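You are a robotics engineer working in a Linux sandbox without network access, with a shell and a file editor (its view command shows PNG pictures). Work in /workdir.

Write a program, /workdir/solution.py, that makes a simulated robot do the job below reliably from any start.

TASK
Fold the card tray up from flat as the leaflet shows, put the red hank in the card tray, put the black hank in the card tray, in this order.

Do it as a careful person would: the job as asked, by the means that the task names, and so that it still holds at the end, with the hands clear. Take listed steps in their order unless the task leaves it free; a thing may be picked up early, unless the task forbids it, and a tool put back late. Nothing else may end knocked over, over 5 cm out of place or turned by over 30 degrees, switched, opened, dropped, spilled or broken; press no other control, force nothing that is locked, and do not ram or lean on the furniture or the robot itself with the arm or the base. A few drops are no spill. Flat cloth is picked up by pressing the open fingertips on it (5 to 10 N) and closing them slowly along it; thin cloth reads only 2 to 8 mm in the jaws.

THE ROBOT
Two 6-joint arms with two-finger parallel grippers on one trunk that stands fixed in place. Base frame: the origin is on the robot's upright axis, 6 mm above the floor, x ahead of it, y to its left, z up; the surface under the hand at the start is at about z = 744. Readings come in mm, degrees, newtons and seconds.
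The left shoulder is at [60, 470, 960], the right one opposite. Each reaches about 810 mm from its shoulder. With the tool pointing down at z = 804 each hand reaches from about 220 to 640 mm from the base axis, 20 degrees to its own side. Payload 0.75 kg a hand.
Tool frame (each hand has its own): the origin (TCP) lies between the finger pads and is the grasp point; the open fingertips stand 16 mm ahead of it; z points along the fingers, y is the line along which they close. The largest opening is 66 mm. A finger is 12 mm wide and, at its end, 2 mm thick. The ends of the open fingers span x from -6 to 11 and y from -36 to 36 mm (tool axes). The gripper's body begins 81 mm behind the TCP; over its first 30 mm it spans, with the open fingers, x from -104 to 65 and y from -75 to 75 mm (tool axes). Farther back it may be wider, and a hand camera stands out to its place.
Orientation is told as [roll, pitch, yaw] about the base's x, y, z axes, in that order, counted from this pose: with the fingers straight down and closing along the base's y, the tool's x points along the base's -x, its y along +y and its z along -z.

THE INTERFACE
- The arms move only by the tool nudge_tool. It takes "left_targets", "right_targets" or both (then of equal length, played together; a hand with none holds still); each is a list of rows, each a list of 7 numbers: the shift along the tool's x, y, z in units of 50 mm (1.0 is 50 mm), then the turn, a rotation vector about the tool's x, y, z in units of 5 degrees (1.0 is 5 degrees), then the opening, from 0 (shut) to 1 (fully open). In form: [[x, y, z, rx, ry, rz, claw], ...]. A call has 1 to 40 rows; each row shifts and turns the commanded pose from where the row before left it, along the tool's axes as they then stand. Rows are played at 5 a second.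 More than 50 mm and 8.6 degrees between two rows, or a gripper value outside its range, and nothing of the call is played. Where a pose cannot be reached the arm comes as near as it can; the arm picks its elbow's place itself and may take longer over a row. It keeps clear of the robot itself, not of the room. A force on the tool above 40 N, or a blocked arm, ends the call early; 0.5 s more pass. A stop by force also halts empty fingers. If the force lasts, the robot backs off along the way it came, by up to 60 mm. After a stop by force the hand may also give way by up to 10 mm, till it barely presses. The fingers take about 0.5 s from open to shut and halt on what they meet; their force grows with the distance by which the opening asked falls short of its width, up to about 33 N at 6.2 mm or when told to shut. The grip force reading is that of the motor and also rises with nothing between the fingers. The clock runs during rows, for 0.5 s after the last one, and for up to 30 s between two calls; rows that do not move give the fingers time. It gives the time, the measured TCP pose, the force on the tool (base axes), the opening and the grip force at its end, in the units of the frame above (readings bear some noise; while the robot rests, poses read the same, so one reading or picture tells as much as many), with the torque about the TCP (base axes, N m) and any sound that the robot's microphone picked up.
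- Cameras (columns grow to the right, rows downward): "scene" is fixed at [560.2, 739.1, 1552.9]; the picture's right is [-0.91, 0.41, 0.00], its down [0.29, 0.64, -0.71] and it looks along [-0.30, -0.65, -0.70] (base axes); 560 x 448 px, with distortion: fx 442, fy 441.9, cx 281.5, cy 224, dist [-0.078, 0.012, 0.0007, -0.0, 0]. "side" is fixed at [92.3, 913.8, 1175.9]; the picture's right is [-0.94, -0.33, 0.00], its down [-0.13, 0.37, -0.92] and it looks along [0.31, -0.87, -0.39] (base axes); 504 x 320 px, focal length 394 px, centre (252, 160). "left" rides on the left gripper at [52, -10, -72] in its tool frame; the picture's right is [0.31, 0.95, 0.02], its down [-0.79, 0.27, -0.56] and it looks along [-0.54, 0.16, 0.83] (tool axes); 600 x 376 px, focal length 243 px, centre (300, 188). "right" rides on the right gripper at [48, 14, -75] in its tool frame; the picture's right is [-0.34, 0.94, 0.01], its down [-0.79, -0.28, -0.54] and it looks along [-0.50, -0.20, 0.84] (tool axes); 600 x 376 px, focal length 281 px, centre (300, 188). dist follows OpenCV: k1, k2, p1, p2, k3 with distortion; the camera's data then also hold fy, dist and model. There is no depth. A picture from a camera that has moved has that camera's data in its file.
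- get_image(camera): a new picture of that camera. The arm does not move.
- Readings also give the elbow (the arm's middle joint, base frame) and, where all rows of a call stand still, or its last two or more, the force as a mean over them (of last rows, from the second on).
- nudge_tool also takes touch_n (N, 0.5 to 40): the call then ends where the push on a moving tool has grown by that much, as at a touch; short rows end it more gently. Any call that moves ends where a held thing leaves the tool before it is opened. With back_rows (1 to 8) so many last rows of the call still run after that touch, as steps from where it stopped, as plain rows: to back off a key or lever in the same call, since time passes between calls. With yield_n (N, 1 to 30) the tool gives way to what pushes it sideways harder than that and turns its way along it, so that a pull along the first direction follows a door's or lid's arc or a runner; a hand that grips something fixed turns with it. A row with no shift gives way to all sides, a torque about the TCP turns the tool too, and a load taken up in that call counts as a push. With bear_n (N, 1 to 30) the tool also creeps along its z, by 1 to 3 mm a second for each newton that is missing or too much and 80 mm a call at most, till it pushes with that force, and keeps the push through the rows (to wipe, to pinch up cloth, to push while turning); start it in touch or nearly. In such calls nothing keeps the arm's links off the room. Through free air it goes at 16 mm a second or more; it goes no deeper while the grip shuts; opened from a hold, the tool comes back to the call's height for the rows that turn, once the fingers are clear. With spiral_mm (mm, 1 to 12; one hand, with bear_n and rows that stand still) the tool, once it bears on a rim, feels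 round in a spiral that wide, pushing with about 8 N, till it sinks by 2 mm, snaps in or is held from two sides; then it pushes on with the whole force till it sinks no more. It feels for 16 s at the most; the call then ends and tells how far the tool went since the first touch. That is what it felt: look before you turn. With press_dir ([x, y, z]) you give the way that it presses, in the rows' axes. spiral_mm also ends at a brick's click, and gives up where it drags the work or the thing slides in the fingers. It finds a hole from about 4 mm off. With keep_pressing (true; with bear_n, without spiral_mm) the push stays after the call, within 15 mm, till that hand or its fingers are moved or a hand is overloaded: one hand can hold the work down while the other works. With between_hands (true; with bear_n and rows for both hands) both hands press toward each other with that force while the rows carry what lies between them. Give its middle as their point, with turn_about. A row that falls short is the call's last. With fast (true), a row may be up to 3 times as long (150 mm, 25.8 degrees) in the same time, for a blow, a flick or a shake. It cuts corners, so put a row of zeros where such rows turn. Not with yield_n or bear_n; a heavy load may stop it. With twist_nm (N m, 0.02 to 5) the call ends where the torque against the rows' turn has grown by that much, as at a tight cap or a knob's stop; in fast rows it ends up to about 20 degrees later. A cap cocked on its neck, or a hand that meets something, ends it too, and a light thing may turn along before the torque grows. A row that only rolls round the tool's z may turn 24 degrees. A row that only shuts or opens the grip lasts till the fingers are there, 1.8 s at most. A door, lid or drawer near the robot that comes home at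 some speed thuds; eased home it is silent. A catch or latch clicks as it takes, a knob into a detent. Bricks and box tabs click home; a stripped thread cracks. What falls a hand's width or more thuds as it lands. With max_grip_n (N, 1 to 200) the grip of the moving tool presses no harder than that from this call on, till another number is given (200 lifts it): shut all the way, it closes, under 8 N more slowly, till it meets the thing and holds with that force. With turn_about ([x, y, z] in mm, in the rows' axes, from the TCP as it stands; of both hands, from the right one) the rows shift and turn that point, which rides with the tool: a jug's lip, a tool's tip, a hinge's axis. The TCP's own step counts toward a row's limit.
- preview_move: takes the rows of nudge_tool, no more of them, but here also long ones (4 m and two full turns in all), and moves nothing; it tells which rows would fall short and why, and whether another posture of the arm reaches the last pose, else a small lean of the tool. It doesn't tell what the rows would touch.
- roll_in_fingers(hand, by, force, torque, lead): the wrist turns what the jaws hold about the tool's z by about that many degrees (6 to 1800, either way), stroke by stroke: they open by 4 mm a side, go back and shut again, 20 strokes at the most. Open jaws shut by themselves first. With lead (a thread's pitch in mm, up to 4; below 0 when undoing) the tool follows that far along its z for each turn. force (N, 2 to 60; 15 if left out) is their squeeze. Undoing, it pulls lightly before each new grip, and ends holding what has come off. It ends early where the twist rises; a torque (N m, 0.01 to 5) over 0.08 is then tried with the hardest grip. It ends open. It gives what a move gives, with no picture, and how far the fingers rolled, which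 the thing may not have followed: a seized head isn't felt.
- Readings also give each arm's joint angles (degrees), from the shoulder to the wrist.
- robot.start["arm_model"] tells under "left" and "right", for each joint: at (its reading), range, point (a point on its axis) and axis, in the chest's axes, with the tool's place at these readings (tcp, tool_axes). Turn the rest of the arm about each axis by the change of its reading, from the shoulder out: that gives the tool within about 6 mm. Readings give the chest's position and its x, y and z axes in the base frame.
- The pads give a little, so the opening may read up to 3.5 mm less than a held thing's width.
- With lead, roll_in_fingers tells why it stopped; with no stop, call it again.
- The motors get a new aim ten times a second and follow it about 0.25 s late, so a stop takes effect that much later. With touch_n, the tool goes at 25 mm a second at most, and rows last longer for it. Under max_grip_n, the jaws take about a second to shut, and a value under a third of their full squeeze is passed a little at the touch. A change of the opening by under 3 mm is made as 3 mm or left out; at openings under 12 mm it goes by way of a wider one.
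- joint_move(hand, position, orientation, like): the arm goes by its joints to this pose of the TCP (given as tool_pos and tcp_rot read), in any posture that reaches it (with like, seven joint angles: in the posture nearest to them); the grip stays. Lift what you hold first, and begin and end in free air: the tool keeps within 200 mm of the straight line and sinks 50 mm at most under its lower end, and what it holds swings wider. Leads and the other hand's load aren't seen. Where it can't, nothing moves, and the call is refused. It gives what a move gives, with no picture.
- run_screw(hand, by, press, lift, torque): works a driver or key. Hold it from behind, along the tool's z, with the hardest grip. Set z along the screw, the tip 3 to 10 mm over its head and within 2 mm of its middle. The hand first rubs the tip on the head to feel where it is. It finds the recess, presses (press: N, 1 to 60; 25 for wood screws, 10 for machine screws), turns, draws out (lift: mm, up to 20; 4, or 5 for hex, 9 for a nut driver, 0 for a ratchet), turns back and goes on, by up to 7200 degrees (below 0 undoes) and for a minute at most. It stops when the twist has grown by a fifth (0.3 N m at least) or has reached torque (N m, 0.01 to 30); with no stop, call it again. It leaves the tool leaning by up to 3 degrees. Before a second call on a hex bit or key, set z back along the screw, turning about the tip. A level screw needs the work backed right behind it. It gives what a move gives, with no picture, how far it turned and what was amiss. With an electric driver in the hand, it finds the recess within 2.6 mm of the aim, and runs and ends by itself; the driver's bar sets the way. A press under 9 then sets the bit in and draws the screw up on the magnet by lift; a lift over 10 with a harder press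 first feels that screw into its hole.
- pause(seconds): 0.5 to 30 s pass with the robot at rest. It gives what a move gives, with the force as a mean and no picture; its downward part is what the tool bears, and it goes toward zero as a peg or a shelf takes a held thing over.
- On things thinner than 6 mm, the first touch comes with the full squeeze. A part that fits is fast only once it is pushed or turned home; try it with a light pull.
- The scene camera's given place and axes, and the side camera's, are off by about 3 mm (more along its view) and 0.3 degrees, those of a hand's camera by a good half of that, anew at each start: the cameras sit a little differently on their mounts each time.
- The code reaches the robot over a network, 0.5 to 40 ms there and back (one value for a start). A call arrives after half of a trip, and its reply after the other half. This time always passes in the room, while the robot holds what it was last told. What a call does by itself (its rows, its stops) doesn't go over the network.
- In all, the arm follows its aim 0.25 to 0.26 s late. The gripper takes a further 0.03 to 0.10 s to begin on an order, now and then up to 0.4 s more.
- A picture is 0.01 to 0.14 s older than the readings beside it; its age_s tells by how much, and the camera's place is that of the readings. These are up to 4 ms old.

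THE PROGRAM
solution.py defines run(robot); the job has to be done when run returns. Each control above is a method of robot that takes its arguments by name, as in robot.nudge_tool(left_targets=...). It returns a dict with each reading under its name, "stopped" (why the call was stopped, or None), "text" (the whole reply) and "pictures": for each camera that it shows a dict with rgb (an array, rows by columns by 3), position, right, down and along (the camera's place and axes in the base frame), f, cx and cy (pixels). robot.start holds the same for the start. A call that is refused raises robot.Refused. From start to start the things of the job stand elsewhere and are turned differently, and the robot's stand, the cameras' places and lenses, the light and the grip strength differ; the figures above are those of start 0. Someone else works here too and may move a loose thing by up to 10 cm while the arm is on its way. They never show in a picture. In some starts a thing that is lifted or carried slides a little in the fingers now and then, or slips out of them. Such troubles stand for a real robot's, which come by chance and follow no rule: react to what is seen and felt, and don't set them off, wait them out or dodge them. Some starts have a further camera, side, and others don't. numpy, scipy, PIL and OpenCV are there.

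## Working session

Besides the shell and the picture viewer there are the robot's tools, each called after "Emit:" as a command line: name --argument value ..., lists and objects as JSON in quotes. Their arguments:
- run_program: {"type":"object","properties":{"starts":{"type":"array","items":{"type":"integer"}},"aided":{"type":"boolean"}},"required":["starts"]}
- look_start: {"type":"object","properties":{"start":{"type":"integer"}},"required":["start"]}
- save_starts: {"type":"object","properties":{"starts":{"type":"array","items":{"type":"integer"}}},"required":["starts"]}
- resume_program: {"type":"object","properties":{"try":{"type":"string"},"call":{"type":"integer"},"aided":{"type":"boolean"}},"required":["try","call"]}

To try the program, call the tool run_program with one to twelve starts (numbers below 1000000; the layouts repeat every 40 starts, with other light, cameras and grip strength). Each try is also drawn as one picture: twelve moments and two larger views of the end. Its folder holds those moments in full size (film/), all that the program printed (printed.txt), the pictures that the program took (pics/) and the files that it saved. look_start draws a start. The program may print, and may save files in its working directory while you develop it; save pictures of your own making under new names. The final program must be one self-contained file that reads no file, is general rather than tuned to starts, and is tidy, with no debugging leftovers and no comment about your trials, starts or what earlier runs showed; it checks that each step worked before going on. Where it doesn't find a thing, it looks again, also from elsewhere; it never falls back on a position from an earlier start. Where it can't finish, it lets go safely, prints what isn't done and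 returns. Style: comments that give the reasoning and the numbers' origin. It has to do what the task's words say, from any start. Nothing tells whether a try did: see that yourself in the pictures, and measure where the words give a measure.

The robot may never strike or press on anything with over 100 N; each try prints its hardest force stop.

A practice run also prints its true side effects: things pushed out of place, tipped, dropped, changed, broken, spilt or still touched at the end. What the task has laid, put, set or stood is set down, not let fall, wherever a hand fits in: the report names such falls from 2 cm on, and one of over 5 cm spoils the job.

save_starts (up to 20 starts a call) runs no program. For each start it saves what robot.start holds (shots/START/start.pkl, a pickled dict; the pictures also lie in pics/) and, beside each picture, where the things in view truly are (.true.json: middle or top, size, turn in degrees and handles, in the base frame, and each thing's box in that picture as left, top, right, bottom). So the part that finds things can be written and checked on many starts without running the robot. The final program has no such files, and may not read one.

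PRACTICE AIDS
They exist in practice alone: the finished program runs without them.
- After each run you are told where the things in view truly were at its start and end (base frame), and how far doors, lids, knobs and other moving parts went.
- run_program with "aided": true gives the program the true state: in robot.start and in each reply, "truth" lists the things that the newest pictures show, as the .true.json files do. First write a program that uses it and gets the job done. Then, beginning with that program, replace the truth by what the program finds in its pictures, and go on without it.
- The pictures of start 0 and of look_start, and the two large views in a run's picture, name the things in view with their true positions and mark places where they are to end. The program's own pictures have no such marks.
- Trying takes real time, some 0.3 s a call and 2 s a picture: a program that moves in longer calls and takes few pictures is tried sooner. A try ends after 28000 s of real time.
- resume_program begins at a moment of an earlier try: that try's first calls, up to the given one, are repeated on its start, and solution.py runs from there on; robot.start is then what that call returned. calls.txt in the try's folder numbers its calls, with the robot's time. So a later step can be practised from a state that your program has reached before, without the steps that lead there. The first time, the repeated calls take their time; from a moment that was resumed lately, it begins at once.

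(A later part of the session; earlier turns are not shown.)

```bash
cd /workdir && sed -n 1300,1570p solution.py
```

```text
        self.approach(-end, pinching, side, 44)
        self.pinch(-end, side)
        self.go(end, wedging, [(side, -15, 4)], 12)
        self.x[WALL[side]] = 86
        self.expect(OUTER[end], 40)
        self.go(-end, pinching, [(side, 0, 25, roll) for roll in (0, 8, 16)], 8)
        self.go(end, wedging, [(side, 16, 5)], 8)
        self.go(-end, pinching, [(side, 0, 25, roll) for roll in (8, 0)], 8)
        self.shift(other, self.give(other) @ UP * -16, 5)
        self.go(end, wedging, [(side, 22, angle) for angle in range(12, 93, 10)], 8)
        self.wait(5)
        self.go(end, wedging, [(side, 22, 70), (side, 22, 55), (side, 22, 42), (side, -25, 42)], 10)
        self.unpinch(-end, side)
        self.stand_by(end)
        self.look()

    def close_end(self, end):
        """Roll the flap over the ears and lock it. An end stays upright only once its tabs are in their slots."""
        height, stood = self.x[SIZE[2]], self.x[OUTER[end]] > END_SHUT
        self.make_room(tuck_needs, [(end,)])
        self.hold(-end, *floor_hold(self.x, -end))
        if stood:
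            self.approach(end, squeezing, height + 10, 50, 8)
            self.go(end, squeezing, [(height + 10, 50, 8), (20, 46, 4)], 8)
        else:
            for side in () if self.locked else SIGNS:  # a locked end keeps both long walls upright
                self.right_wall(end, side)
            self.roll_over(end)
        self.squeeze(end)
        if self.stands(end):
            self.seat(end)
            self.seated[end] += 1
            # If it is still upright after many goes, its clicks went unheard.
            if self.clicks or (self.stands(end) and self.seated[end] > 3):
                self.locked.add(end)
                self.clicks = 0
                creases = [OUTER[end], TOP[end], INNER[end], EAR[-1, end], EAR[1, end], *WALL.values()]
                self.x[creases], self.drift[creases] = 89, 0

    def stands(self, end):
        """Whether a rolled-over end stays upright with both hands off the tray."""
        self.expect(OUTER[end], self.x[OUTER[end]])
        for crease in (TOP[end], INNER[end]):
            self.expect(crease, min(self.x[crease], 50))  # as they rest if it has sprung open
        self.stand_by(end)
        self.stand_by(-end)
        self.look()
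        if self.x[OUTER[end]] > END_SHUT:
            self.x[[TOP[end], INNER[end]]] = 89  # inside the tray they do not show in its outline
        return self.x[OUTER[end]] > END_SHUT

    def right_wall(self, end, side):
        """Push a long wall upright. The ear of a wall that leans out sticks up, and jams the inner wall."""
        self.approach(end, righting, side, 22)
        self.go(end, righting, [(side, 12 + self.x[SIZE[2]] * cos(self.x[WALL[side]]))], 12)
        self.go(end, righting, [(side, 0)], 5)
        self.go(end, righting, [(side, 0)] * 2, 5, firm=True)
        self.wait(2)
        self.go(end, righting, [(side, 14)], 5)

    def roll_over(self, end):
        outer, curl = self.x[OUTER[end]], self.x[TOP[end]] + self.x[INNER[end]]
        curled = curl > 75  # it has been rolled over before, and has sprung open
        # The fingertip stays 12 mm inside the hem, and twice as far while the flap's angle is uncertain.
        most = min(42, self.x[SIZE[2]] - 15)
        first = most if curled else self.x[SIZE[2]] - 26
        entry = outer, outer - 98 + curl, first, curled, 38
        self.approach(end, tucking, *entry)
        self.go(end, tucking, [entry], 12)
        for crease in (OUTER[end], TOP[end], INNER[end]):
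            self.expect(crease, 50)
        self.go(end, tucking, [(a, a - 85 + curl, first, curled) for a in np.linspace(outer + 3, 86, 4)], 10)
        # The finger slides toward the crease as it pushes, so that the ears are pressed down, not inward. Close
        # to it, the push bends the top's first crease fully, which later lets the tabs sink into their slots.
        for outer, bent, along in ((90, 20, first + 5), (90, 45, 42), (89, 65, 41), (85, 80, 38), (85, 95, 34),
                                   (85, 110, 28), (86, 122, 20), (87, 135, 14), (88, 150, 17)):
            if bent > curl:
                self.go(end, tucking, [(outer, bent, min(along, most), bent > 70)], 6)
            if np.linalg.norm(self.force(HAND_AT[end])) > 28:
                raise Failed('the inner wall jams')
        self.wait(3)
        self.go(end, tucking, [(88, 145, 30, True), (89, 150, self.x[SIZE[2]] - 12, True)], 6)

    def squeeze(self, end):
        hand = HAND_AT[end]
        # The tabs scrape over the floor for the last 20 degrees, and only slide if the fingers rise meanwhile.
        for row in ((20, 24), (22, 19), (24, 14), (25, 10), (25, 0), (25, 0)):
            self.go(end, squeezing, [row], 1)
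        thickness = self.opening(hand)
        if thickness < 2 * PLY:  # the inner wall is not between the fingers
            self.x[[TOP[end], INNER[end]]] = 0
        else:
            self.stroke(end, thickness)
        self.ease(hand)
        self.release(hand, 18)
        self.go(end, squeezing, [(25, 18, 2), (self.x[SIZE[2]] + 20, 24, 4)], 8)

    def stroke(self, end, thickness):
        """A light grip, stroking down, draws the tabs into their slots. A tight one clamps the inner wall fast."""
        hand, grip = HAND_AT[end], 8
        self.go(end, squeezing, [(25, 0)], 1, max_grip_n=grip)
        if self.opening(hand) < thickness + 0.3:  # the fingers have not eased, so they take hold anew
            self.release(hand, 12)
        for harder in (8, 12, 16, 22):  # no harder than it takes to keep the tabs over the slots
            if self.opening(hand) > thickness + 0.9:
                grip = harder
                self.go(end, squeezing, [(25, 0)] * 6, 10, max_grip_n=grip)
        for up in (21, 17, 13, 9):
            if self.clicks < 2 and self.force(hand)[2] < 22:  # a stroke adds up to 15 N
                self.go(end, squeezing, [(up, 0)], 1, max_grip_n=grip)
        if self.opening(hand) < 3 * PLY:
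            self.expect(OUTER[end], 88)

    def seat(self, end):
        """Press on a closed end, so that its tabs go fully into their slots; harder if they have not clicked."""
        hand = HAND_AT[end]
        self.approach(end, seating, 12)
        self.go(end, seating, [(12,), (5,)], 6)
        for force in (12, 18, 25):
            self.bear(hand, -force * UP, self.give(hand) @ -UP, 0 * UP, 14)
            if self.clicks >= 2:
                break
        self.stand_by(end)


# ---------------------------------------------------------------- the whole job

class Packer(Folder):
    """Folds the tray and lays the hanks in it."""

    def __init__(self, robot):
        super().__init__(robot)
        self.packed = {}  # colour -> where that hank lies in the tray (tray axes)

    def in_tray(self, colour):
        """Note a hank as packed if it was last seen with both ends inside the walls."""
        middle, heading = self.hanks[colour]
        ends = to_tray(self.x, vec(*middle, 0) + np.outer(SIGNS, 52 * rot_z(heading)[:, 0]))
        if (abs(ends[:, :2]) < self.x[SIZE][1::-1] / 2 - 10).all():
            self.packed[colour] = ends.mean(0)
            del self.hanks[colour]
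        return colour in self.packed

    def pack(self, colour):
        self.seek(colour)
        self.look()
        if self.in_tray(colour):
            return
        end = 1 if self.hanks[colour][0][1] > 0 else -1
        sides = [-1 if place[0] > 0 else 1 for place in self.packed.values()] or [1, -1]
        side = self.make_room(hank_needs, [(end, side) for side in sides])[1]
        self.park(HAND_AT[-end])
        self.pick(end, colour)
        self.lay(end, side, colour)
        self.seek(colour)
        self.look()
        if not self.in_tray(colour):
            raise Failed(f'the {colour} hank does not lie inside the walls')

    def pick(self, end, colour):
        hand = HAND_AT[end]

        def grip():
            poses = [grasping(self.x, end, self.hanks[colour], spin, lean)
                     for lean in range(0, 41, 10) for spin in (0, 180)]
            # Upright if that is in reach, with the hand's bulkier side away from the leaflet, and turning little.
            facing = unit(self.footprint.mean(0) + (280, 0) - self.hanks[colour][0]) + 0.3 * self.pose(hand)[1][:2, 0]
            return max(poses, key=lambda pose: min(25, room(self.x, lambda x: [(end, pose)], np.zeros((1, 3)), [])[0])
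                       - 100 * pose[1][2, 2] + pose[1][:2, 0] @ facing)

        for _ in range(3):  # a last look from just above it; the camera looks backward
            before, pose = self.hanks[colour][0], lifted(grip(), self.level())
            self.travel({hand: reachable(hand, shifted(pose, 30 * pose[1][:, 0]))}, self.level())
            if not self.spot(colour, self.shoot(hand)):
                raise Failed(f'the {colour} hank is not where it was seen')
            if np.linalg.norm(self.hanks[colour][0] - before) < 20:
                break
        pose = grip()
        self.travel({hand: pose}, self.level())
        self.move({hand: [lifted(pose, self.x[3] + 45)]}, 12)
        self.move({hand: [pose]}, 6, touch_n=8)
        self.open(hand, 0)
        if not 25 < self.opening(hand) < 60 or self.tip(hand)[2] > self.x[3] + 22:
            self.open(hand, FULL_GAP)
            raise Failed(f'the {colour} hank is not between the fingers')

    def lay(self, end, side, colour):
        """Lower the hank till it touches, and let go only below the walls' tops."""
        hand, width = HAND_AT[end], self.opening(HAND_AT[end])
        for _ in range(4):  # it is carried 10 mm higher, as it may slide down between the fingers
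            self.travel({hand: laying(self.x, end, side, width)[:2] + (0,)}, self.level() + 10, carrying=True)
            if self.look() > 8:
                continue
            goal = laying(self.x, end, side, width)[:2] + (0,)
            self.move({hand: [lifted(goal, self.level())]}, 10, carrying=True)
            for touch in (6, 8, 10):  # the first touches may be no more than a brush against the wall
                if self.pose(hand)[0][2] > goal[0][2] + touch - 3:
                    self.move({hand: [goal]}, 5, carrying=True, touch_n=touch)
            if to_tray(self.x, self.tip(hand))[2] < self.x[SIZE[2]] - 6:
                self.open(hand, width + 10)
                self.hanks[colour] = self.tip(hand)[:2], self.x[2] + 90
                return self.back_out(hand)
        raise Failed(f'the {colour} hank does not go into the tray')

    def back_out(self, hand):
        """Out along the fingers: they taper, so that way they catch on nothing."""
        pose = self.pose(hand)
        rise = np.clip(self.level() - self.tip(hand)[2], 0, 60)
        self.move({hand: [shifted(pose, pose[1][:, 2] * rise / min(pose[1][2, 2], -0.7))]}, 10)

    def let_go(self):
        """After a mishap: stop pushing, set down what is carried, and take the hands off the work."""
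        for hand in sorted(SIDE, key=self.holds):
            with suppress(Failed, self.robot.Refused):
                self.ease(hand)
                if self.carries(hand):
                    drop = self.tip(hand)[2] - self.x[3] - 6
                    self.move({hand: [shifted(self.pose(hand), -drop * UP)]}, 5, touch_n=8)
                if self.opening(hand) > self.gap[hand] + 0.8:
                    self.open(hand, self.opening(hand) + 14)
                self.back_out(hand)
            with suppress(Failed, self.robot.Refused):
                self.stand_by(SIDE[hand])

    def to_do(self):
        """The steps that are left, by what was last seen, in the leaflet's and the task's order."""
        x, steps = self.x, []
        if self.footprint is None:
            steps.append(('find the blank', self.survey, ()))
        flat = [side for side in SIGNS if x[WALL[side]] < WALL_UP]
        if flat:
            begun = [side for side in flat if x[WALL[side]] > 4]
            steps.append((f'raise {len(flat)} long wall(s)', self.raise_wall, begun or flat))
        ends = [end for end in (1, -1) if end not in self.locked]
        steps += [(f'turn in the {HAND_AT[end]} {name} ear', self.turn_ear, (end, side)) for end in ends
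                  for side, name in ((-1, 'front'), (1, 'back')) if x[EAR[side, end]] < EAR_IN and x[OUTER[end]] < 15]
        steps += [(f'raise the {HAND_AT[end]} flap', self.raise_flap, (end,))
                  for end in ends if x[OUTER[end]] < FLAP_UP]
        steps += [(f'close the {HAND_AT[end]} end', self.close_end, (end,)) for end in reversed(ends)]
        return steps + [(f'put the {colour} hank in', self.pack, (colour,))
                        for colour in ('red', 'black') if colour not in self.packed]

    def work(self):
        """Do the first step that is left, over and over. Each ends with a look, so one that failed comes again."""
        tries, upset = Counter(), False
        while self.to_do() and tries[self.to_do()[0][0]] < 6:
            tries[self.to_do()[0][0]] += 1
            try:
                if upset and self.footprint is not None:
                    self.take_stock()
                upset = False
                _, step, arguments = self.to_do()[0]
                step(*arguments)
            except (Failed, self.robot.Refused) as why:
                print(f'While trying to {self.to_do()[0][0]}: {why}')
                upset = True
                self.let_go()
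        if self.to_do():
            self.let_go()
            print('Not done: ' + '; '.join(what for what, _, _ in self.to_do()))
        with suppress(Failed, self.robot.Refused):
            self.park()


def run(robot):
    Packer(robot).work()
```

Emit:
run_program --starts '[240,242,243,245,247,248,251,254,257,259,262,266]'

```text
start 240: the program ran to its end; ended at 856 s after 554 calls; force stops 0; side effects: none; picture: runs/075_start240/film.png
truly, at the start (base frame, mm): card tray middle [456.0, -8.0, 746.0], turned -98.0 degrees; red hank middle [319.0, 414.0, 756.0], turned -129.0 degrees; card tray inside top [460.0, -9.0, 747.0], turned -98.0 degrees; black hank middle [429.0, -391.0, 756.0], turned -161.0 degrees; card tray left front ear middle [376.0, 134.0, 746.0], turned to 0.0 degrees (shut 90.0, open 0.0); card tray front wall middle [357.0, 5.0, 746.0], turned to 0.0 degrees (shut 90.0, open 0.0); card tray left outer wall middle [473.0, 120.0, 746.0], turned to 0.0 degrees (shut 90.0, open 0.0); card tray left wall top middle [478.0, 151.0, 746.0], turned to 0.0 degrees (shut 90.0, open 0.0); card tray left inner wall middle [482.0, 181.0, 746.0], turned to 0.0 degrees (shut 90.0, open 0.0); card tray right front ear middle [340.0, -124.0, 746.0], turned to 0.0 degrees (shut 90.0, open 0.0); card tray right wall top middle [434.0, -168.0, 746.0], turned to 0.0 degrees (shut 90.0, open 0.0); card tray right inner wall middle [430.0, -198.0, 746.0], turned to 0.0 degrees (shut 90.0, open 0.0); card tray right outer wall middle [438.0, -137.0, 746.0], turned to 0.0 degrees (shut 90.0, open 0.0); card tray left back ear middle [571.0, 108.0, 746.0], turned to 0.0 degrees (shut 90.0, open 0.0); card tray back wall middle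 [555.0, -22.0, 746.0], turned to 0.0 degrees (shut 90.0, open 0.0); card tray right back ear middle [536.0, -151.0, 746.0], turned to 0.0 degrees (shut 90.0, open 0.0)
truly, at the end (base frame, mm): card tray middle [405.0, -10.0, 746.0], turned -90.0 degrees; red hank middle [441.0, -9.0, 759.0], turned 91.0 degrees; card tray inside top [409.0, -10.0, 747.0], turned -90.0 degrees; black hank middle [368.0, -11.0, 759.0], turned -88.0 degrees; card tray left wall top middle [404.0, 88.0, 802.0], turned to 83.2 degrees (shut 90.0, open 0.0); card tray left outer wall middle [404.0, 92.0, 774.0], turned to 89.5 degrees (shut 90.0, open 0.0); card tray front wall middle [333.0, -11.0, 774.0], turned to 89.4 degrees (shut 90.0, open 0.0); card tray right wall top middle [406.0, -109.0, 802.0], turned to 83.5 degrees (shut 90.0, open 0.0); card tray right inner wall middle [406.0, -105.0, 775.0], turned to 95.7 degrees (shut 90.0, open 0.0)
truly, parts that move: card tray left front ear turns from 90 (shut) to 0 (open) degrees: 0 at the start, -28.6 to 141.8 on the way, 89.6 at the end; card tray front wall turns from 90 (shut) to 0 (open) degrees: 0 at the start, 0 to 147 on the way, 89.4 at the end; card tray left outer wall turns from 90 (shut) to 0 (open) degrees: 0 at the start, 0 to 90.5 on the way, 89.5 at the end; card tray left wall top turns from 90 (shut) to 0 (open) degrees: 0 at the start, -0.1 to 99.8 on the way, 83.2 at the end; card tray left inner wall turns from 90 (shut) to 0 (open) degrees: 0 at the start, -0.1 to 108.9 on the way, 96 at the end; card tray right front ear turns from 90 (shut) to 0 (open) degrees: 0 at the start, -28.6 to 141.2 on the way, 89.6 at the end; card tray right wall top turns from 90 (shut) to 0 (open) degrees: 0 at the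 start, 0 to 99.2 on the way, 83.5 at the end; card tray right inner wall turns from 90 (shut) to 0 (open) degrees: 0 at the start, 0 to 110.6 on the way, 95.7 at the end

start 242: the program ran to its end; ended at 825 s after 536 calls; force stops 0; side effects: none; picture: runs/075_start242/film.png
truly, at the start (base frame, mm): card tray middle [451.0, 11.0, 746.0], turned -101.0 degrees; red hank middle [568.0, 321.0, 757.0], turned 88.0 degrees; card tray inside top [455.0, 10.0, 747.0], turned -101.0 degrees; black hank middle [399.0, -291.0, 757.0], turned -172.0 degrees; card tray right wall top middle [421.0, -144.0, 746.0], turned to 0.0 degrees (shut 90.0, open 0.0); card tray right inner wall middle [416.0, -174.0, 746.0], turned to 0.0 degrees (shut 90.0, open 0.0); card tray right outer wall middle [427.0, -114.0, 746.0], turned to 0.0 degrees (shut 90.0, open 0.0); card tray right front ear middle [324.0, -99.0, 746.0], turned to 0.0 degrees (shut 90.0, open 0.0); card tray right back ear middle [529.0, -138.0, 746.0], turned to 0.0 degrees (shut 90.0, open 0.0); card tray front wall middle [347.0, 31.0, 746.0], turned to 0.0 degrees (shut 90.0, open 0.0); card tray back wall middle [555.0, -9.0, 746.0], turned to 0.0 degrees (shut 90.0, open 0.0); card tray left outer wall middle [475.0, 136.0, 746.0], turned to 0.0 degrees (shut 90.0, open 0.0); card tray left front ear middle [373.0, 159.0, 746.0], turned to 0.0 degrees (shut 90.0, open 0.0); card tray left wall top middle [480.0, 166.0, 746.0], turned to 0.0 degrees (shut 90.0, open 0.0); card tray left back ear middle [578.0, 120.0, 746.0], turned to 0.0 degrees (shut 90.0, open 0.0); card tray left inner wall middle [486.0, 195.0, 746.0], turned to 0.0 degrees (shut 90.0, open 0.0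)
truly, at the end (base frame, mm): card tray middle [412.0, 14.0, 746.0], turned -97.0 degrees; red hank middle [447.0, 16.0, 760.0], turned -94.0 degrees; card tray inside top [416.0, 13.0, 747.0], turned -97.0 degrees; black hank middle [376.0, 24.0, 760.0], turned 86.0 degrees; card tray left wall top middle [423.0, 109.0, 801.0], turned to 83.6 degrees (shut 90.0, open 0.0); card tray front wall middle [334.0, 23.0, 773.0], turned to 89.4 degrees (shut 90.0, open 0.0); card tray left outer wall middle [424.0, 113.0, 773.0], turned to 89.5 degrees (shut 90.0, open 0.0); card tray left inner wall middle [423.0, 106.0, 774.0], turned to 95.6 degrees (shut 90.0, open 0.0); card tray right wall top middle [400.0, -82.0, 801.0], turned to 83.3 degrees (shut 90.0, open 0.0); card tray right outer wall middle [400.0, -86.0, 773.0], turned to 89.5 degrees (shut 90.0, open 0.0); card tray right inner wall middle [401.0, -78.0, 774.0], turned to 95.9 degrees (shut 90.0, open 0.0)
truly, parts that move: card tray right wall top turns from 90 (shut) to 0 (open) degrees: 0 at the start, 0 to 98.8 on the way, 83.3 at the end; card tray right inner wall turns from 90 (shut) to 0 (open) degrees: 0 at the start, 0 to 109.5 on the way, 95.9 at the end; card tray right outer wall turns from 90 (shut) to 0 (open) degrees: 0 at the start, 0 to 90.6 on the way, 89.5 at the end; card tray right front ear turns from 90 (shut) to 0 (open) degrees: 0 at the start, -26.5 to 141.8 on the way, 89.6 at the end; card tray right back ear turns from 90 (shut) to 0 (open) degrees: 0 at the start, -23.6 to 139.1 on the way, 89.6 at the end; card tray front wall turns from 90 (shut) to 0 (open) degrees: 0 at the start, 0 to 145.7 on the way, 89.4 at the end; card tray back wall turns from 90 (shut)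 to 0 (open) degrees: 0 at the start, 0 to 144.7 on the way, 89.4 at the end; card tray left outer wall turns from 90 (shut) to 0 (open) degrees: 0 at the start, 0 to 90.5 on the way, 89.5 at the end

start 243: the program ran to its end; ended at 1015 s after 656 calls; force stops 0; side effects: none; picture: runs/075_start243/film.png
truly, at the start (base frame, mm): card tray middle [500.0, -20.0, 755.0], turned 92.0 degrees; red hank middle [430.0, 359.0, 766.0], turned -168.0 degrees; card tray inside top [495.0, -20.0, 757.0], turned 92.0 degrees; black hank middle [469.0, -422.0, 766.0], turned -66.0 degrees; card tray left back ear middle [396.0, -153.0, 755.0], turned to 0.0 degrees (shut 90.0, open 0.0); card tray left wall top middle [504.0, -184.0, 755.0], turned to 0.0 degrees (shut 90.0, open 0.0); card tray left inner wall middle [505.0, -218.0, 755.0], turned to 0.0 degrees (shut 90.0, open 0.0); card tray left outer wall middle [503.0, -150.0, 755.0], turned to 0.0 degrees (shut 90.0, open 0.0); card tray right back ear middle [389.0, 107.0, 755.0], turned to 0.0 degrees (shut 90.0, open 0.0); card tray back wall middle [391.0, -23.0, 755.0], turned to 0.0 degrees (shut 90.0, open 0.0); card tray right wall top middle [495.0, 145.0, 755.0], turned to 0.0 degrees (shut 90.0, open 0.0); card tray right outer wall middle [496.0, 110.0, 755.0], turned to 0.0 degrees (shut 90.0, open 0.0); card tray left front ear middle [610.0, -146.0, 755.0], turned to 0.0 degrees (shut 90.0, open 0.0); card tray right inner wall middle [494.0, 179.0, 755.0], turned to 0.0 degrees (shut 90.0, open 0.0); card tray front wall middle [608.0, -16.0, 755.0], turned to 0.0 degrees (shut 90.0, open 0.0)
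truly, at the end (base frame, mm): card tray middle [446.0, -32.0, 755.0], turned 93.0 degrees; red hank middle [480.0, -24.0, 769.0], turned -85.0 degrees; card tray inside top [442.0, -32.0, 757.0], turned 93.0 degrees; black hank middle [414.0, -38.0, 769.0], turned 95.0 degrees; card tray right wall top middle [442.0, 64.0, 818.0], turned to 83.5 degrees (shut 90.0, open 0.0); card tray left wall top middle [451.0, -127.0, 818.0], turned to 83.8 degrees (shut 90.0, open 0.0); card tray right outer wall middle [441.0, 67.0, 786.0], turned to 89.6 degrees (shut 90.0, open 0.0); card tray back wall middle [369.0, -35.0, 786.0], turned to 89.2 degrees (shut 90.0, open 0.0); card tray left inner wall middle [451.0, -123.0, 787.0], turned to 95.5 degrees (shut 90.0, open 0.0)
truly, parts that move: card tray left back ear turns from 90 (shut) to 0 (open) degrees: 0 at the start, -25.8 to 142 on the way, 89.6 at the end; card tray left wall top turns from 90 (shut) to 0 (open) degrees: 0 at the start, 0 to 98.6 on the way, 83.8 at the end; card tray left inner wall turns from 90 (shut) to 0 (open) degrees: 0 at the start, 0 to 110.9 on the way, 95.5 at the end; card tray left outer wall turns from 90 (shut) to 0 (open) degrees: 0 at the start, 0 to 90.4 on the way, 89.6 at the end; card tray right back ear turns from 90 (shut) to 0 (open) degrees: 0 at the start, -25.8 to 141.5 on the way, 89.6 at the end; card tray back wall turns from 90 (shut) to 0 (open) degrees: 0 at the start, 0 to 147.3 on the way, 89.2 at the end; card tray right wall top turns from 90 (shut) to 0 (open) degrees: 0 at the start, 0 to 98.5 on the way, 83.5 at the end; card tray right outer wall turns from 90 (shut) to 0 (open) degrees: 0 at the start, 0 to 90.4 on the way, 89.6 at the end

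start 245: the program ran to its end; ended at 888 s after 567 calls; force stops 0; side effects: none; picture: runs/075_start245/film.png
truly, at the start (base frame, mm): card tray middle [386.0, 10.0, 756.0], turned -111.0 degrees; red hank middle [472.0, 378.0, 767.0], turned 43.0 degrees; card tray inside top [389.0, 9.0, 757.0], turned -111.0 degrees; black hank middle [569.0, -275.0, 767.0], turned -133.0 degrees; card tray right wall top middle [325.0, -153.0, 756.0], turned to 0.0 degrees (shut 90.0, open 0.0); card tray right inner wall middle [313.0, -184.0, 756.0], turned to 0.0 degrees (shut 90.0, open 0.0); card tray right outer wall middle [336.0, -122.0, 756.0], turned to 0.0 degrees (shut 90.0, open 0.0); card tray right front ear middle [244.0, -86.0, 756.0], turned to 0.0 degrees (shut 90.0, open 0.0); card tray right back ear middle [429.0, -156.0, 756.0], turned to 0.0 degrees (shut 90.0, open 0.0); card tray front wall middle [292.0, 45.0, 756.0], turned to 0.0 degrees (shut 90.0, open 0.0); card tray left front ear middle [343.0, 175.0, 756.0], turned to 0.0 degrees (shut 90.0, open 0.0); card tray left outer wall middle [435.0, 142.0, 756.0], turned to 0.0 degrees (shut 90.0, open 0.0); card tray back wall middle [479.0, -25.0, 756.0], turned to 0.0 degrees (shut 90.0, open 0.0); card tray left wall top middle [447.0, 173.0, 756.0], turned to 0.0 degrees (shut 90.0, open 0.0); card tray left inner wall middle [458.0, 203.0, 756.0], turned to 0.0 degrees (shut 90.0, open 0.0); card tray left back ear middle [527.0, 106.0, 756.0], turned to 0.0 degrees (shut 90.0, open 0.0)
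truly, at the end (base frame, mm): card tray middle [374.0, 28.0, 756.0], turned -90.0 degrees; red hank middle [413.0, 37.0, 770.0], turned -85.0 degrees; card tray inside top [378.0, 28.0, 757.0], turned -90.0 degrees; black hank middle [342.0, 22.0, 770.0], turned 90.0 degrees; card tray left wall top middle [375.0, 136.0, 815.0], turned to 83.6 degrees (shut 90.0, open 0.0); card tray left outer wall middle [375.0, 140.0, 786.0], turned to 89.6 degrees (shut 90.0, open 0.0); card tray left inner wall middle [375.0, 133.0, 787.0], turned to 95.7 degrees (shut 90.0, open 0.0); card tray front wall middle [303.0, 29.0, 785.0], turned to 89.3 degrees (shut 90.0, open 0.0); card tray right wall top middle [373.0, -80.0, 815.0], turned to 83.3 degrees (shut 90.0, open 0.0); card tray right outer wall middle [373.0, -84.0, 786.0], turned to 89.6 degrees (shut 90.0, open 0.0); card tray back wall middle [444.0, 27.0, 785.0], turned to 89.3 degrees (shut 90.0, open 0.0); card tray right inner wall middle [373.0, -77.0, 787.0], turned to 95.9 degrees (shut 90.0, open 0.0)
truly, parts that move: card tray right wall top turns from 90 (shut) to 0 (open) degrees: 0 at the start, 0 to 98.7 on the way, 83.3 at the end; card tray right inner wall turns from 90 (shut) to 0 (open) degrees: 0 at the start, 0 to 110.7 on the way, 95.9 at the end; card tray right outer wall turns from 90 (shut) to 0 (open) degrees: 0 at the start, -0.1 to 90.5 on the way, 89.6 at the end; card tray right front ear turns from 90 (shut) to 0 (open) degrees: 0 at the start, -27.1 to 141.5 on the way, 89.6 at the end; card tray right back ear turns from 90 (shut) to 0 (open) degrees: 0 at the start, -27.9 to 139 on the way, 89.6 at the end; card tray front wall turns from 90 (shut) to 0 (open) degrees: 0 at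 the start, 0 to 146 on the way, 89.3 at the end; card tray left front ear turns from 90 (shut) to 0 (open) degrees: 0 at the start, -27.1 to 141.7 on the way, 89.6 at the end; card tray left outer wall turns from 90 (shut) to 0 (open) degrees: 0 at the start, 0 to 90.4 on the way, 89.6 at the end
While trying to put the black hank in: the black hank is not between the fingers

start 247: the program ran to its end; ended at 88 s after 35 calls; force stops 5, the hardest at 42 N; side effects: none; picture: runs/075_start247/film.png
truly, at the start (base frame, mm): card tray middle [314.0, 37.0, 747.0], turned -83.0 degrees; red hank middle [370.0, 412.0, 757.0], turned -4.0 degrees; card tray inside top [319.0, 37.0, 748.0], turned -83.0 degrees; black hank middle [397.0, -266.0, 757.0], turned -144.0 degrees; card tray right outer wall middle [331.0, -107.0, 747.0], turned to 0.0 degrees (shut 90.0, open 0.0); card tray right wall top middle [335.0, -142.0, 747.0], turned to 0.0 degrees (shut 90.0, open 0.0); card tray right back ear middle [437.0, -94.0, 747.0], turned to 0.0 degrees (shut 90.0, open 0.0); card tray right inner wall middle [339.0, -176.0, 747.0], turned to 0.0 degrees (shut 90.0, open 0.0); card tray right front ear middle [225.0, -119.0, 747.0], turned to 0.0 degrees (shut 90.0, open 0.0); card tray back wall middle [421.0, 49.0, 747.0], turned to 0.0 degrees (shut 90.0, open 0.0); card tray front wall middle [207.0, 24.0, 747.0], turned to 0.0 degrees (shut 90.0, open 0.0); card tray left outer wall middle [297.0, 180.0, 747.0], turned to 0.0 degrees (shut 90.0, open 0.0); card tray left wall top middle [293.0, 215.0, 747.0], turned to 0.0 degrees (shut 90.0, open 0.0); card tray left inner wall middle [289.0, 249.0, 747.0], turned to 0.0 degrees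 (shut 90.0, open 0.0); card tray left back ear middle [403.0, 193.0, 747.0], turned to 0.0 degrees (shut 90.0, open 0.0); card tray left front ear middle [191.0, 168.0, 747.0], turned to 0.0 degrees (shut 90.0, open 0.0)
truly, at the end (base frame, mm): card tray middle [314.0, 37.0, 747.0], turned -83.0 degrees; red hank middle [370.0, 412.0, 757.0], turned -4.0 degrees; card tray inside top [319.0, 37.0, 748.0], turned -83.0 degrees; black hank middle [397.0, -266.0, 757.0], turned -144.0 degrees; card tray left front ear middle [191.0, 168.0, 747.0], turned to 0.0 degrees (shut 90.0, open 0.0); card tray left inner wall middle [289.0, 249.0, 747.0], turned to 0.0 degrees (shut 90.0, open 0.0); card tray left wall top middle [293.0, 215.0, 747.0], turned to 0.0 degrees (shut 90.0, open 0.0); card tray left outer wall middle [297.0, 180.0, 747.0], turned to 0.0 degrees (shut 90.0, open 0.0); card tray front wall middle [207.0, 24.0, 747.0], turned to 0.0 degrees (shut 90.0, open 0.0); card tray left back ear middle [403.0, 193.0, 747.0], turned to 0.0 degrees (shut 90.0, open 0.0); card tray back wall middle [421.0, 49.0, 747.0], turned to 0.0 degrees (shut 90.0, open 0.0)
truly, parts that move: card tray right outer wall turns from 90 (shut) to 0 (open) degrees: 0 at the start, 0 to 0 on the way, 0 at the end; card tray right wall top turns from 90 (shut) to 0 (open) degrees: 0 at the start, 0 to 0 on the way, 0 at the end; card tray right back ear turns from 90 (shut) to 0 (open) degrees: 0 at the start, 0 to 0 on the way, 0 at the end; card tray right inner wall turns from 90 (shut) to 0 (open) degrees: 0 at the start, 0 to 0 on the way, 0 at the end; card tray right front ear turns from 90 (shut) to 0 (open) degrees: 0 at the start, 0 to 0 on the way, 0 at the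 end; card tray back wall turns from 90 (shut) to 0 (open) degrees: 0 at the start, 0 to 0 on the way, 0 at the end; card tray front wall turns from 90 (shut) to 0 (open) degrees: 0 at the start, 0 to 0 on the way, 0 at the end; card tray left outer wall turns from 90 (shut) to 0 (open) degrees: 0 at the start, 0 to 0 on the way, 0 at the end
While trying to find the blank: stopped in row 24 (right hand): the arm was blocked (hand on something outside); the commanded pose is now the measured one
While trying to find the blank: stopped in row 20 (right hand): the force on the tool passed its limit at 40 N (the readings are from after the stop); the commanded pose is now the measured one
While trying to find the blank: stopped in row 20 (right hand): the force on the tool passed its limit at 42 N (the readings are from after the stop); the commanded pose is now the measured one
While trying to find the blank: stopped in row 19 (right hand): the force on the tool passed its limit at 40 N (the readings are from after the stop); the commanded pose is now the measured one
While trying to find the blank: stopped in row 20 (right hand): the arm was blocked; the commanded pose is now the measured one
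While trying to find the blank: stopped in row 20 (right hand): the force on the tool passed its limit at 40 N (the readings are from after the stop); the commanded pose is now the measured one
Not done: find the blank; raise 2 long wall(s); turn in the left front ear; turn in the left back ear; turn in the right front ear; turn in the right back ear; raise the left flap; raise the right flap; close the right end; close the left end; put the red hank in; put the black hank in

start 248: the program ran to its end; ended at 858 s after 566 calls; force stops 0; side effects: none; picture: runs/075_start248/film.png
truly, at the start (base frame, mm): card tray middle [434.0, -30.0, 743.0], turned 82.0 degrees; red hank middle [600.0, 335.0, 754.0], turned -130.0 degrees; card tray inside top [430.0, -29.0, 744.0], turned 82.0 degrees; black hank middle [386.0, -342.0, 754.0], turned -37.0 degrees; card tray left back ear middle [318.0, -155.0, 743.0], turned to 0.0 degrees (shut 90.0, open 0.0); card tray left outer wall middle [415.0, -168.0, 743.0], turned to 0.0 degrees (shut 90.0, open 0.0); card tray left wall top middle [410.0, -199.0, 743.0], turned to 0.0 degrees (shut 90.0, open 0.0); card tray left inner wall middle [406.0, -229.0, 743.0], turned to 0.0 degrees (shut 90.0, open 0.0); card tray back wall middle [336.0, -16.0, 743.0], turned to 0.0 degrees (shut 90.0, open 0.0); card tray left front ear middle [511.0, -182.0, 743.0], turned to 0.0 degrees (shut 90.0, open 0.0); card tray front wall middle [532.0, -43.0, 743.0], turned to 0.0 degrees (shut 90.0, open 0.0); card tray right back ear middle [357.0, 122.0, 743.0], turned to 0.0 degrees (shut 90.0, open 0.0); card tray right outer wall middle [453.0, 108.0, 743.0], turned to 0.0 degrees (shut 90.0,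 open 0.0)
truly, at the end (base frame, mm): card tray middle [349.0, -27.0, 743.0], turned 87.0 degrees; red hank middle [391.0, -21.0, 757.0], turned 91.0 degrees; card tray inside top [345.0, -26.0, 744.0], turned 87.0 degrees; black hank middle [310.0, -31.0, 757.0], turned 90.0 degrees; card tray right wall top middle [353.0, 82.0, 799.0], turned to 83.8 degrees (shut 90.0, open 0.0); card tray right outer wall middle [354.0, 85.0, 771.0], turned to 89.5 degrees (shut 90.0, open 0.0); card tray right inner wall middle [353.0, 78.0, 772.0], turned to 95.5 degrees (shut 90.0, open 0.0); card tray left wall top middle [344.0, -135.0, 799.0], turned to 83.9 degrees (shut 90.0, open 0.0); card tray back wall middle [278.0, -23.0, 771.0], turned to 89.3 degrees (shut 90.0, open 0.0); card tray left outer wall middle [343.0, -138.0, 771.0], turned to 89.5 degrees (shut 90.0, open 0.0); card tray left inner wall middle [344.0, -131.0, 772.0], turned to 95.3 degrees (shut 90.0, open 0.0)
truly, parts that move: card tray left back ear turns from 90 (shut) to 0 (open) degrees: 0 at the start, -27.9 to 140.9 on the way, 89.6 at the end; card tray left outer wall turns from 90 (shut) to 0 (open) degrees: 0 at the start, 0 to 90.5 on the way, 89.5 at the end; card tray left wall top turns from 90 (shut) to 0 (open) degrees: 0 at the start, 0 to 98.7 on the way, 83.9 at the end; card tray left inner wall turns from 90 (shut) to 0 (open) degrees: 0 at the start, 0 to 110.2 on the way, 95.3 at the end; card tray back wall turns from 90 (shut) to 0 (open) degrees: 0 at the start, 0 to 146.4 on the way, 89.3 at the end; card tray left front ear turns from 90 (shut) to 0 (open) degrees: 0 at the start, -21.5 to 138.8 on the way, 89.6 at the end; card tray front wall turns from 90 (shut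) to 0 (open) degrees: 0 at the start, 0 to 143.9 on the way, 90.6 at the end; card tray right back ear turns from 90 (shut) to 0 (open) degrees: 0 at the start, -27.9 to 142 on the way, 89.6 at the end
While trying to put the red hank in: the red hank is not between the fingers

start 251: the program ran to its end; ended at 881 s after 559 calls; force stops 0; side effects: none; picture: runs/075_start251/film.png
truly, at the start (base frame, mm): card tray middle [404.0, -43.0, 755.0], turned 85.0 degrees; red hank middle [357.0, 315.0, 765.0], turned 107.0 degrees; card tray inside top [400.0, -42.0, 756.0], turned 85.0 degrees; black hank middle [472.0, -353.0, 765.0], turned 83.0 degrees; card tray right back ear middle [312.0, 99.0, 755.0], turned to 0.0 degrees (shut 90.0, open 0.0); card tray right outer wall middle [416.0, 90.0, 755.0], turned to 0.0 degrees (shut 90.0, open 0.0); card tray right wall top middle [419.0, 123.0, 755.0], turned to 0.0 degrees (shut 90.0, open 0.0); card tray right inner wall middle [422.0, 155.0, 755.0], turned to 0.0 degrees (shut 90.0, open 0.0); card tray back wall middle [299.0, -33.0, 755.0], turned to 0.0 degrees (shut 90.0, open 0.0); card tray right front ear middle [519.0, 81.0, 755.0], turned to 0.0 degrees (shut 90.0, open 0.0); card tray left back ear middle [289.0, -166.0, 755.0], turned to 0.0 degrees (shut 90.0, open 0.0); card tray left outer wall middle [392.0, -175.0, 755.0], turned to 0.0 degrees (shut 90.0, open 0.0); card tray left wall top middle [389.0, -208.0, 755.0], turned to 0.0 degrees (shut 90.0, open 0.0); card tray left inner wall middle [386.0, -241.0, 755.0], turned to 0.0 degrees (shut 90.0, open 0.0); card tray front wall middle [509.0, -52.0, 755.0], turned to 0.0 degrees (shut 90.0, open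 0.0); card tray left front ear middle [495.0, -185.0, 755.0], turned to 0.0 degrees (shut 90.0, open 0.0)
truly, at the end (base frame, mm): card tray middle [385.0, 2.0, 755.0], turned 87.0 degrees; red hank middle [420.0, 6.0, 768.0], turned -92.0 degrees; card tray inside top [380.0, 3.0, 756.0], turned 87.0 degrees; black hank middle [348.0, 5.0, 768.0], turned -89.0 degrees; card tray right wall top middle [390.0, 102.0, 815.0], turned to 83.4 degrees (shut 90.0, open 0.0); card tray left wall top middle [379.0, -97.0, 815.0], turned to 82.1 degrees (shut 90.0, open 0.0); card tray right outer wall middle [390.0, 105.0, 785.0], turned to 89.6 degrees (shut 90.0, open 0.0); card tray left outer wall middle [379.0, -101.0, 785.0], turned to 89.6 degrees (shut 90.0, open 0.0); card tray right inner wall middle [390.0, 98.0, 786.0], turned to 95.9 degrees (shut 90.0, open 0.0); card tray left inner wall middle [379.0, -94.0, 786.0], turned to 97.2 degrees (shut 90.0, open 0.0)
truly, parts that move: card tray right back ear turns from 90 (shut) to 0 (open) degrees: 0 at the start, -28 to 141.5 on the way, 89.6 at the end; card tray right outer wall turns from 90 (shut) to 0 (open) degrees: 0 at the start, 0 to 90.5 on the way, 89.6 at the end; card tray right wall top turns from 90 (shut) to 0 (open) degrees: 0 at the start, 0 to 98.6 on the way, 83.4 at the end; card tray right inner wall turns from 90 (shut) to 0 (open) degrees: 0 at the start, 0 to 109.7 on the way, 95.9 at the end; card tray back wall turns from 90 (shut) to 0 (open) degrees: 0 at the start, 0 to 146.9 on the way, 89.3 at the end; card tray right front ear turns from 90 (shut) to 0 (open) degrees: 0 at the start, -34.7 to 138.8 on the way, 89.6 at the end; card tray left back ear turns from 90 (shut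) to 0 (open) degrees: 0 at the start, -28 to 141.3 on the way, 89.6 at the end; card tray left outer wall turns from 90 (shut) to 0 (open) degrees: 0 at the start, 0 to 90.5 on the way, 89.6 at the end

start 254: the program ran to its end; ended at 911 s after 592 calls; force stops 0; side effects: none; picture: runs/075_start254/film.png
truly, at the start (base frame, mm): card tray middle [437.0, -59.0, 745.0], turned -85.0 degrees; red hank middle [348.0, 282.0, 757.0], turned -48.0 degrees; card tray inside top [441.0, -59.0, 747.0], turned -85.0 degrees; black hank middle [562.0, -503.0, 757.0], turned -120.0 degrees; card tray left front ear middle [318.0, 74.0, 745.0], turned to 0.0 degrees (shut 90.0, open 0.0); card tray left outer wall middle [423.0, 85.0, 745.0], turned to 0.0 degrees (shut 90.0, open 0.0); card tray left wall top middle [420.0, 120.0, 745.0], turned to 0.0 degrees (shut 90.0, open 0.0); card tray front wall middle [330.0, -69.0, 745.0], turned to 0.0 degrees (shut 90.0, open 0.0); card tray left inner wall middle [417.0, 154.0, 745.0], turned to 0.0 degrees (shut 90.0, open 0.0); card tray right inner wall middle [457.0, -273.0, 745.0], turned to 0.0 degrees (shut 90.0, open 0.0); card tray right wall top middle [454.0, -239.0, 745.0], turned to 0.0 degrees (shut 90.0, open 0.0); card tray right outer wall middle [451.0, -204.0, 745.0], turned to 0.0 degrees (shut 90.0, open 0.0); card tray right front ear middle [345.0, -213.0, 745.0], turned to 0.0 degrees (shut 90.0, open 0.0); card tray left back ear middle [528.0, 94.0, 745.0], turned to 0.0 degrees (shut 90.0, open 0.0); card tray back wall middle [544.0, -49.0, 745.0], turned to 0.0 degrees (shut 90.0, open 0.0); card tray right back ear middle [556.0, -193.0, 745.0], turned to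 0.0 degrees (shut 90.0, open 0.0)
truly, at the end (base frame, mm): card tray middle [400.0, -32.0, 745.0], turned -88.0 degrees; red hank middle [436.0, -25.0, 760.0], turned -87.0 degrees; card tray inside top [404.0, -31.0, 747.0], turned -88.0 degrees; black hank middle [362.0, -37.0, 760.0], turned 93.0 degrees; card tray left wall top middle [396.0, 79.0, 809.0], turned to 82.9 degrees (shut 90.0, open 0.0); card tray right wall top middle [403.0, -142.0, 809.0], turned to 83.7 degrees (shut 90.0, open 0.0); card tray left outer wall middle [396.0, 82.0, 777.0], turned to 89.6 degrees (shut 90.0, open 0.0); card tray right outer wall middle [403.0, -145.0, 777.0], turned to 89.6 degrees (shut 90.0, open 0.0); card tray right inner wall middle [403.0, -138.0, 778.0], turned to 95.6 degrees (shut 90.0, open 0.0); card tray front wall middle [324.0, -34.0, 777.0], turned to 89.3 degrees (shut 90.0, open 0.0)
truly, parts that move: card tray left front ear turns from 90 (shut) to 0 (open) degrees: 0 at the start, -26 to 141.2 on the way, 89.6 at the end; card tray left outer wall turns from 90 (shut) to 0 (open) degrees: 0 at the start, 0 to 90.4 on the way, 89.6 at the end; card tray left wall top turns from 90 (shut) to 0 (open) degrees: 0 at the start, 0 to 98.6 on the way, 82.9 at the end; card tray front wall turns from 90 (shut) to 0 (open) degrees: 0 at the start, 0 to 145.7 on the way, 89.3 at the end; card tray left inner wall turns from 90 (shut) to 0 (open) degrees: 0 at the start, 0 to 109.8 on the way, 96.4 at the end; card tray right inner wall turns from 90 (shut) to 0 (open) degrees: 0 at the start, 0 to 111.2 on the way, 95.6 at the end; card tray right wall top turns from 90 (shut) to 0 (open) degrees: 0 at the start, 0 to 99.6 on the way, 83.7 at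 the end; card tray right outer wall turns from 90 (shut) to 0 (open) degrees: 0 at the start, -0.2 to 90.4 on the way, 89.6 at the end
While trying to put the black hank in: the black hank is not between the fingers

start 257: the program ran to its end; ended at 932 s after 607 calls; force stops 0; side effects: none; picture: runs/075_start257/film.png
truly, at the start (base frame, mm): card tray middle [344.0, -8.0, 755.0], turned -50.0 degrees; red hank middle [491.0, 327.0, 766.0], turned -147.0 degrees; card tray inside top [347.0, -5.0, 757.0], turned -50.0 degrees; black hank middle [410.0, -348.0, 766.0], turned 46.0 degrees; card tray right front ear middle [361.0, -190.0, 755.0], turned to 0.0 degrees (shut 90.0, open 0.0); card tray right outer wall middle [440.0, -121.0, 755.0], turned to 0.0 degrees (shut 90.0, open 0.0); card tray right wall top middle [461.0, -145.0, 755.0], turned to 0.0 degrees (shut 90.0, open 0.0); card tray right inner wall middle [481.0, -169.0, 755.0], turned to 0.0 degrees (shut 90.0, open 0.0); card tray front wall middle [263.0, -77.0, 755.0], turned to 0.0 degrees (shut 90.0, open 0.0); card tray left outer wall middle [248.0, 104.0, 755.0], turned to 0.0 degrees (shut 90.0, open 0.0); card tray left wall top middle [227.0, 129.0, 755.0], turned to 0.0 degrees (shut 90.0, open 0.0); card tray left inner wall middle [206.0, 153.0, 755.0], turned to 0.0 degrees (shut 90.0, open 0.0); card tray left back ear middle [326.0, 174.0, 755.0], turned to 0.0 degrees (shut 90.0, open 0.0); card tray left front ear middle [167.0, 38.0, 755.0], turned to 0.0 degrees (shut 90.0, open 0.0); card tray right back ear middle [521.0, -54.0, 755.0], turned to 0.0 degrees (shut 90.0, open 0.0); card tray back wall middle [425.0, 61.0, 755.0],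 turned to 0.0 degrees (shut 90.0, open 0.0)
truly, at the end (base frame, mm): card tray middle [363.0, -35.0, 755.0], turned -86.0 degrees; red hank middle [401.0, -32.0, 769.0], turned 95.0 degrees; card tray inside top [368.0, -35.0, 757.0], turned -86.0 degrees; black hank middle [330.0, -37.0, 769.0], turned -82.0 degrees; card tray right wall top middle [372.0, -150.0, 813.0], turned to 83.9 degrees (shut 90.0, open 0.0); card tray right outer wall middle [372.0, -154.0, 784.0], turned to 89.5 degrees (shut 90.0, open 0.0); card tray right inner wall middle [371.0, -147.0, 785.0], turned to 95.3 degrees (shut 90.0, open 0.0); card tray left wall top middle [355.0, 80.0, 813.0], turned to 82.9 degrees (shut 90.0, open 0.0); card tray left outer wall middle [355.0, 84.0, 784.0], turned to 89.6 degrees (shut 90.0, open 0.0); card tray left inner wall middle [355.0, 76.0, 785.0], turned to 96.4 degrees (shut 90.0, open 0.0)
truly, parts that move: card tray right front ear turns from 90 (shut) to 0 (open) degrees: 0 at the start, -27.9 to 141.4 on the way, 89.6 at the end; card tray right outer wall turns from 90 (shut) to 0 (open) degrees: 0 at the start, 0 to 90.5 on the way, 89.5 at the end; card tray right wall top turns from 90 (shut) to 0 (open) degrees: 0 at the start, 0 to 98.8 on the way, 83.9 at the end; card tray right inner wall turns from 90 (shut) to 0 (open) degrees: 0 at the start, 0 to 110.2 on the way, 95.3 at the end; card tray front wall turns from 90 (shut) to 0 (open) degrees: 0 at the start, 0 to 146.8 on the way, 89.3 at the end; card tray left outer wall turns from 90 (shut) to 0 (open) degrees: 0 at the start, 0 to 90.5 on the way, 89.6 at the end; card tray left wall top turns from 90 (shut) to 0 (open) degrees: 0 at the start, 0 to 99.5 on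 the way, 82.9 at the end; card tray left inner wall turns from 90 (shut) to 0 (open) degrees: 0 at the start, 0 to 109.6 on the way, 96.4 at the end

start 259: the program ran to its end; ended at 904 s after 574 calls; force stops 0; side effects: none; picture: runs/075_start259/film.png
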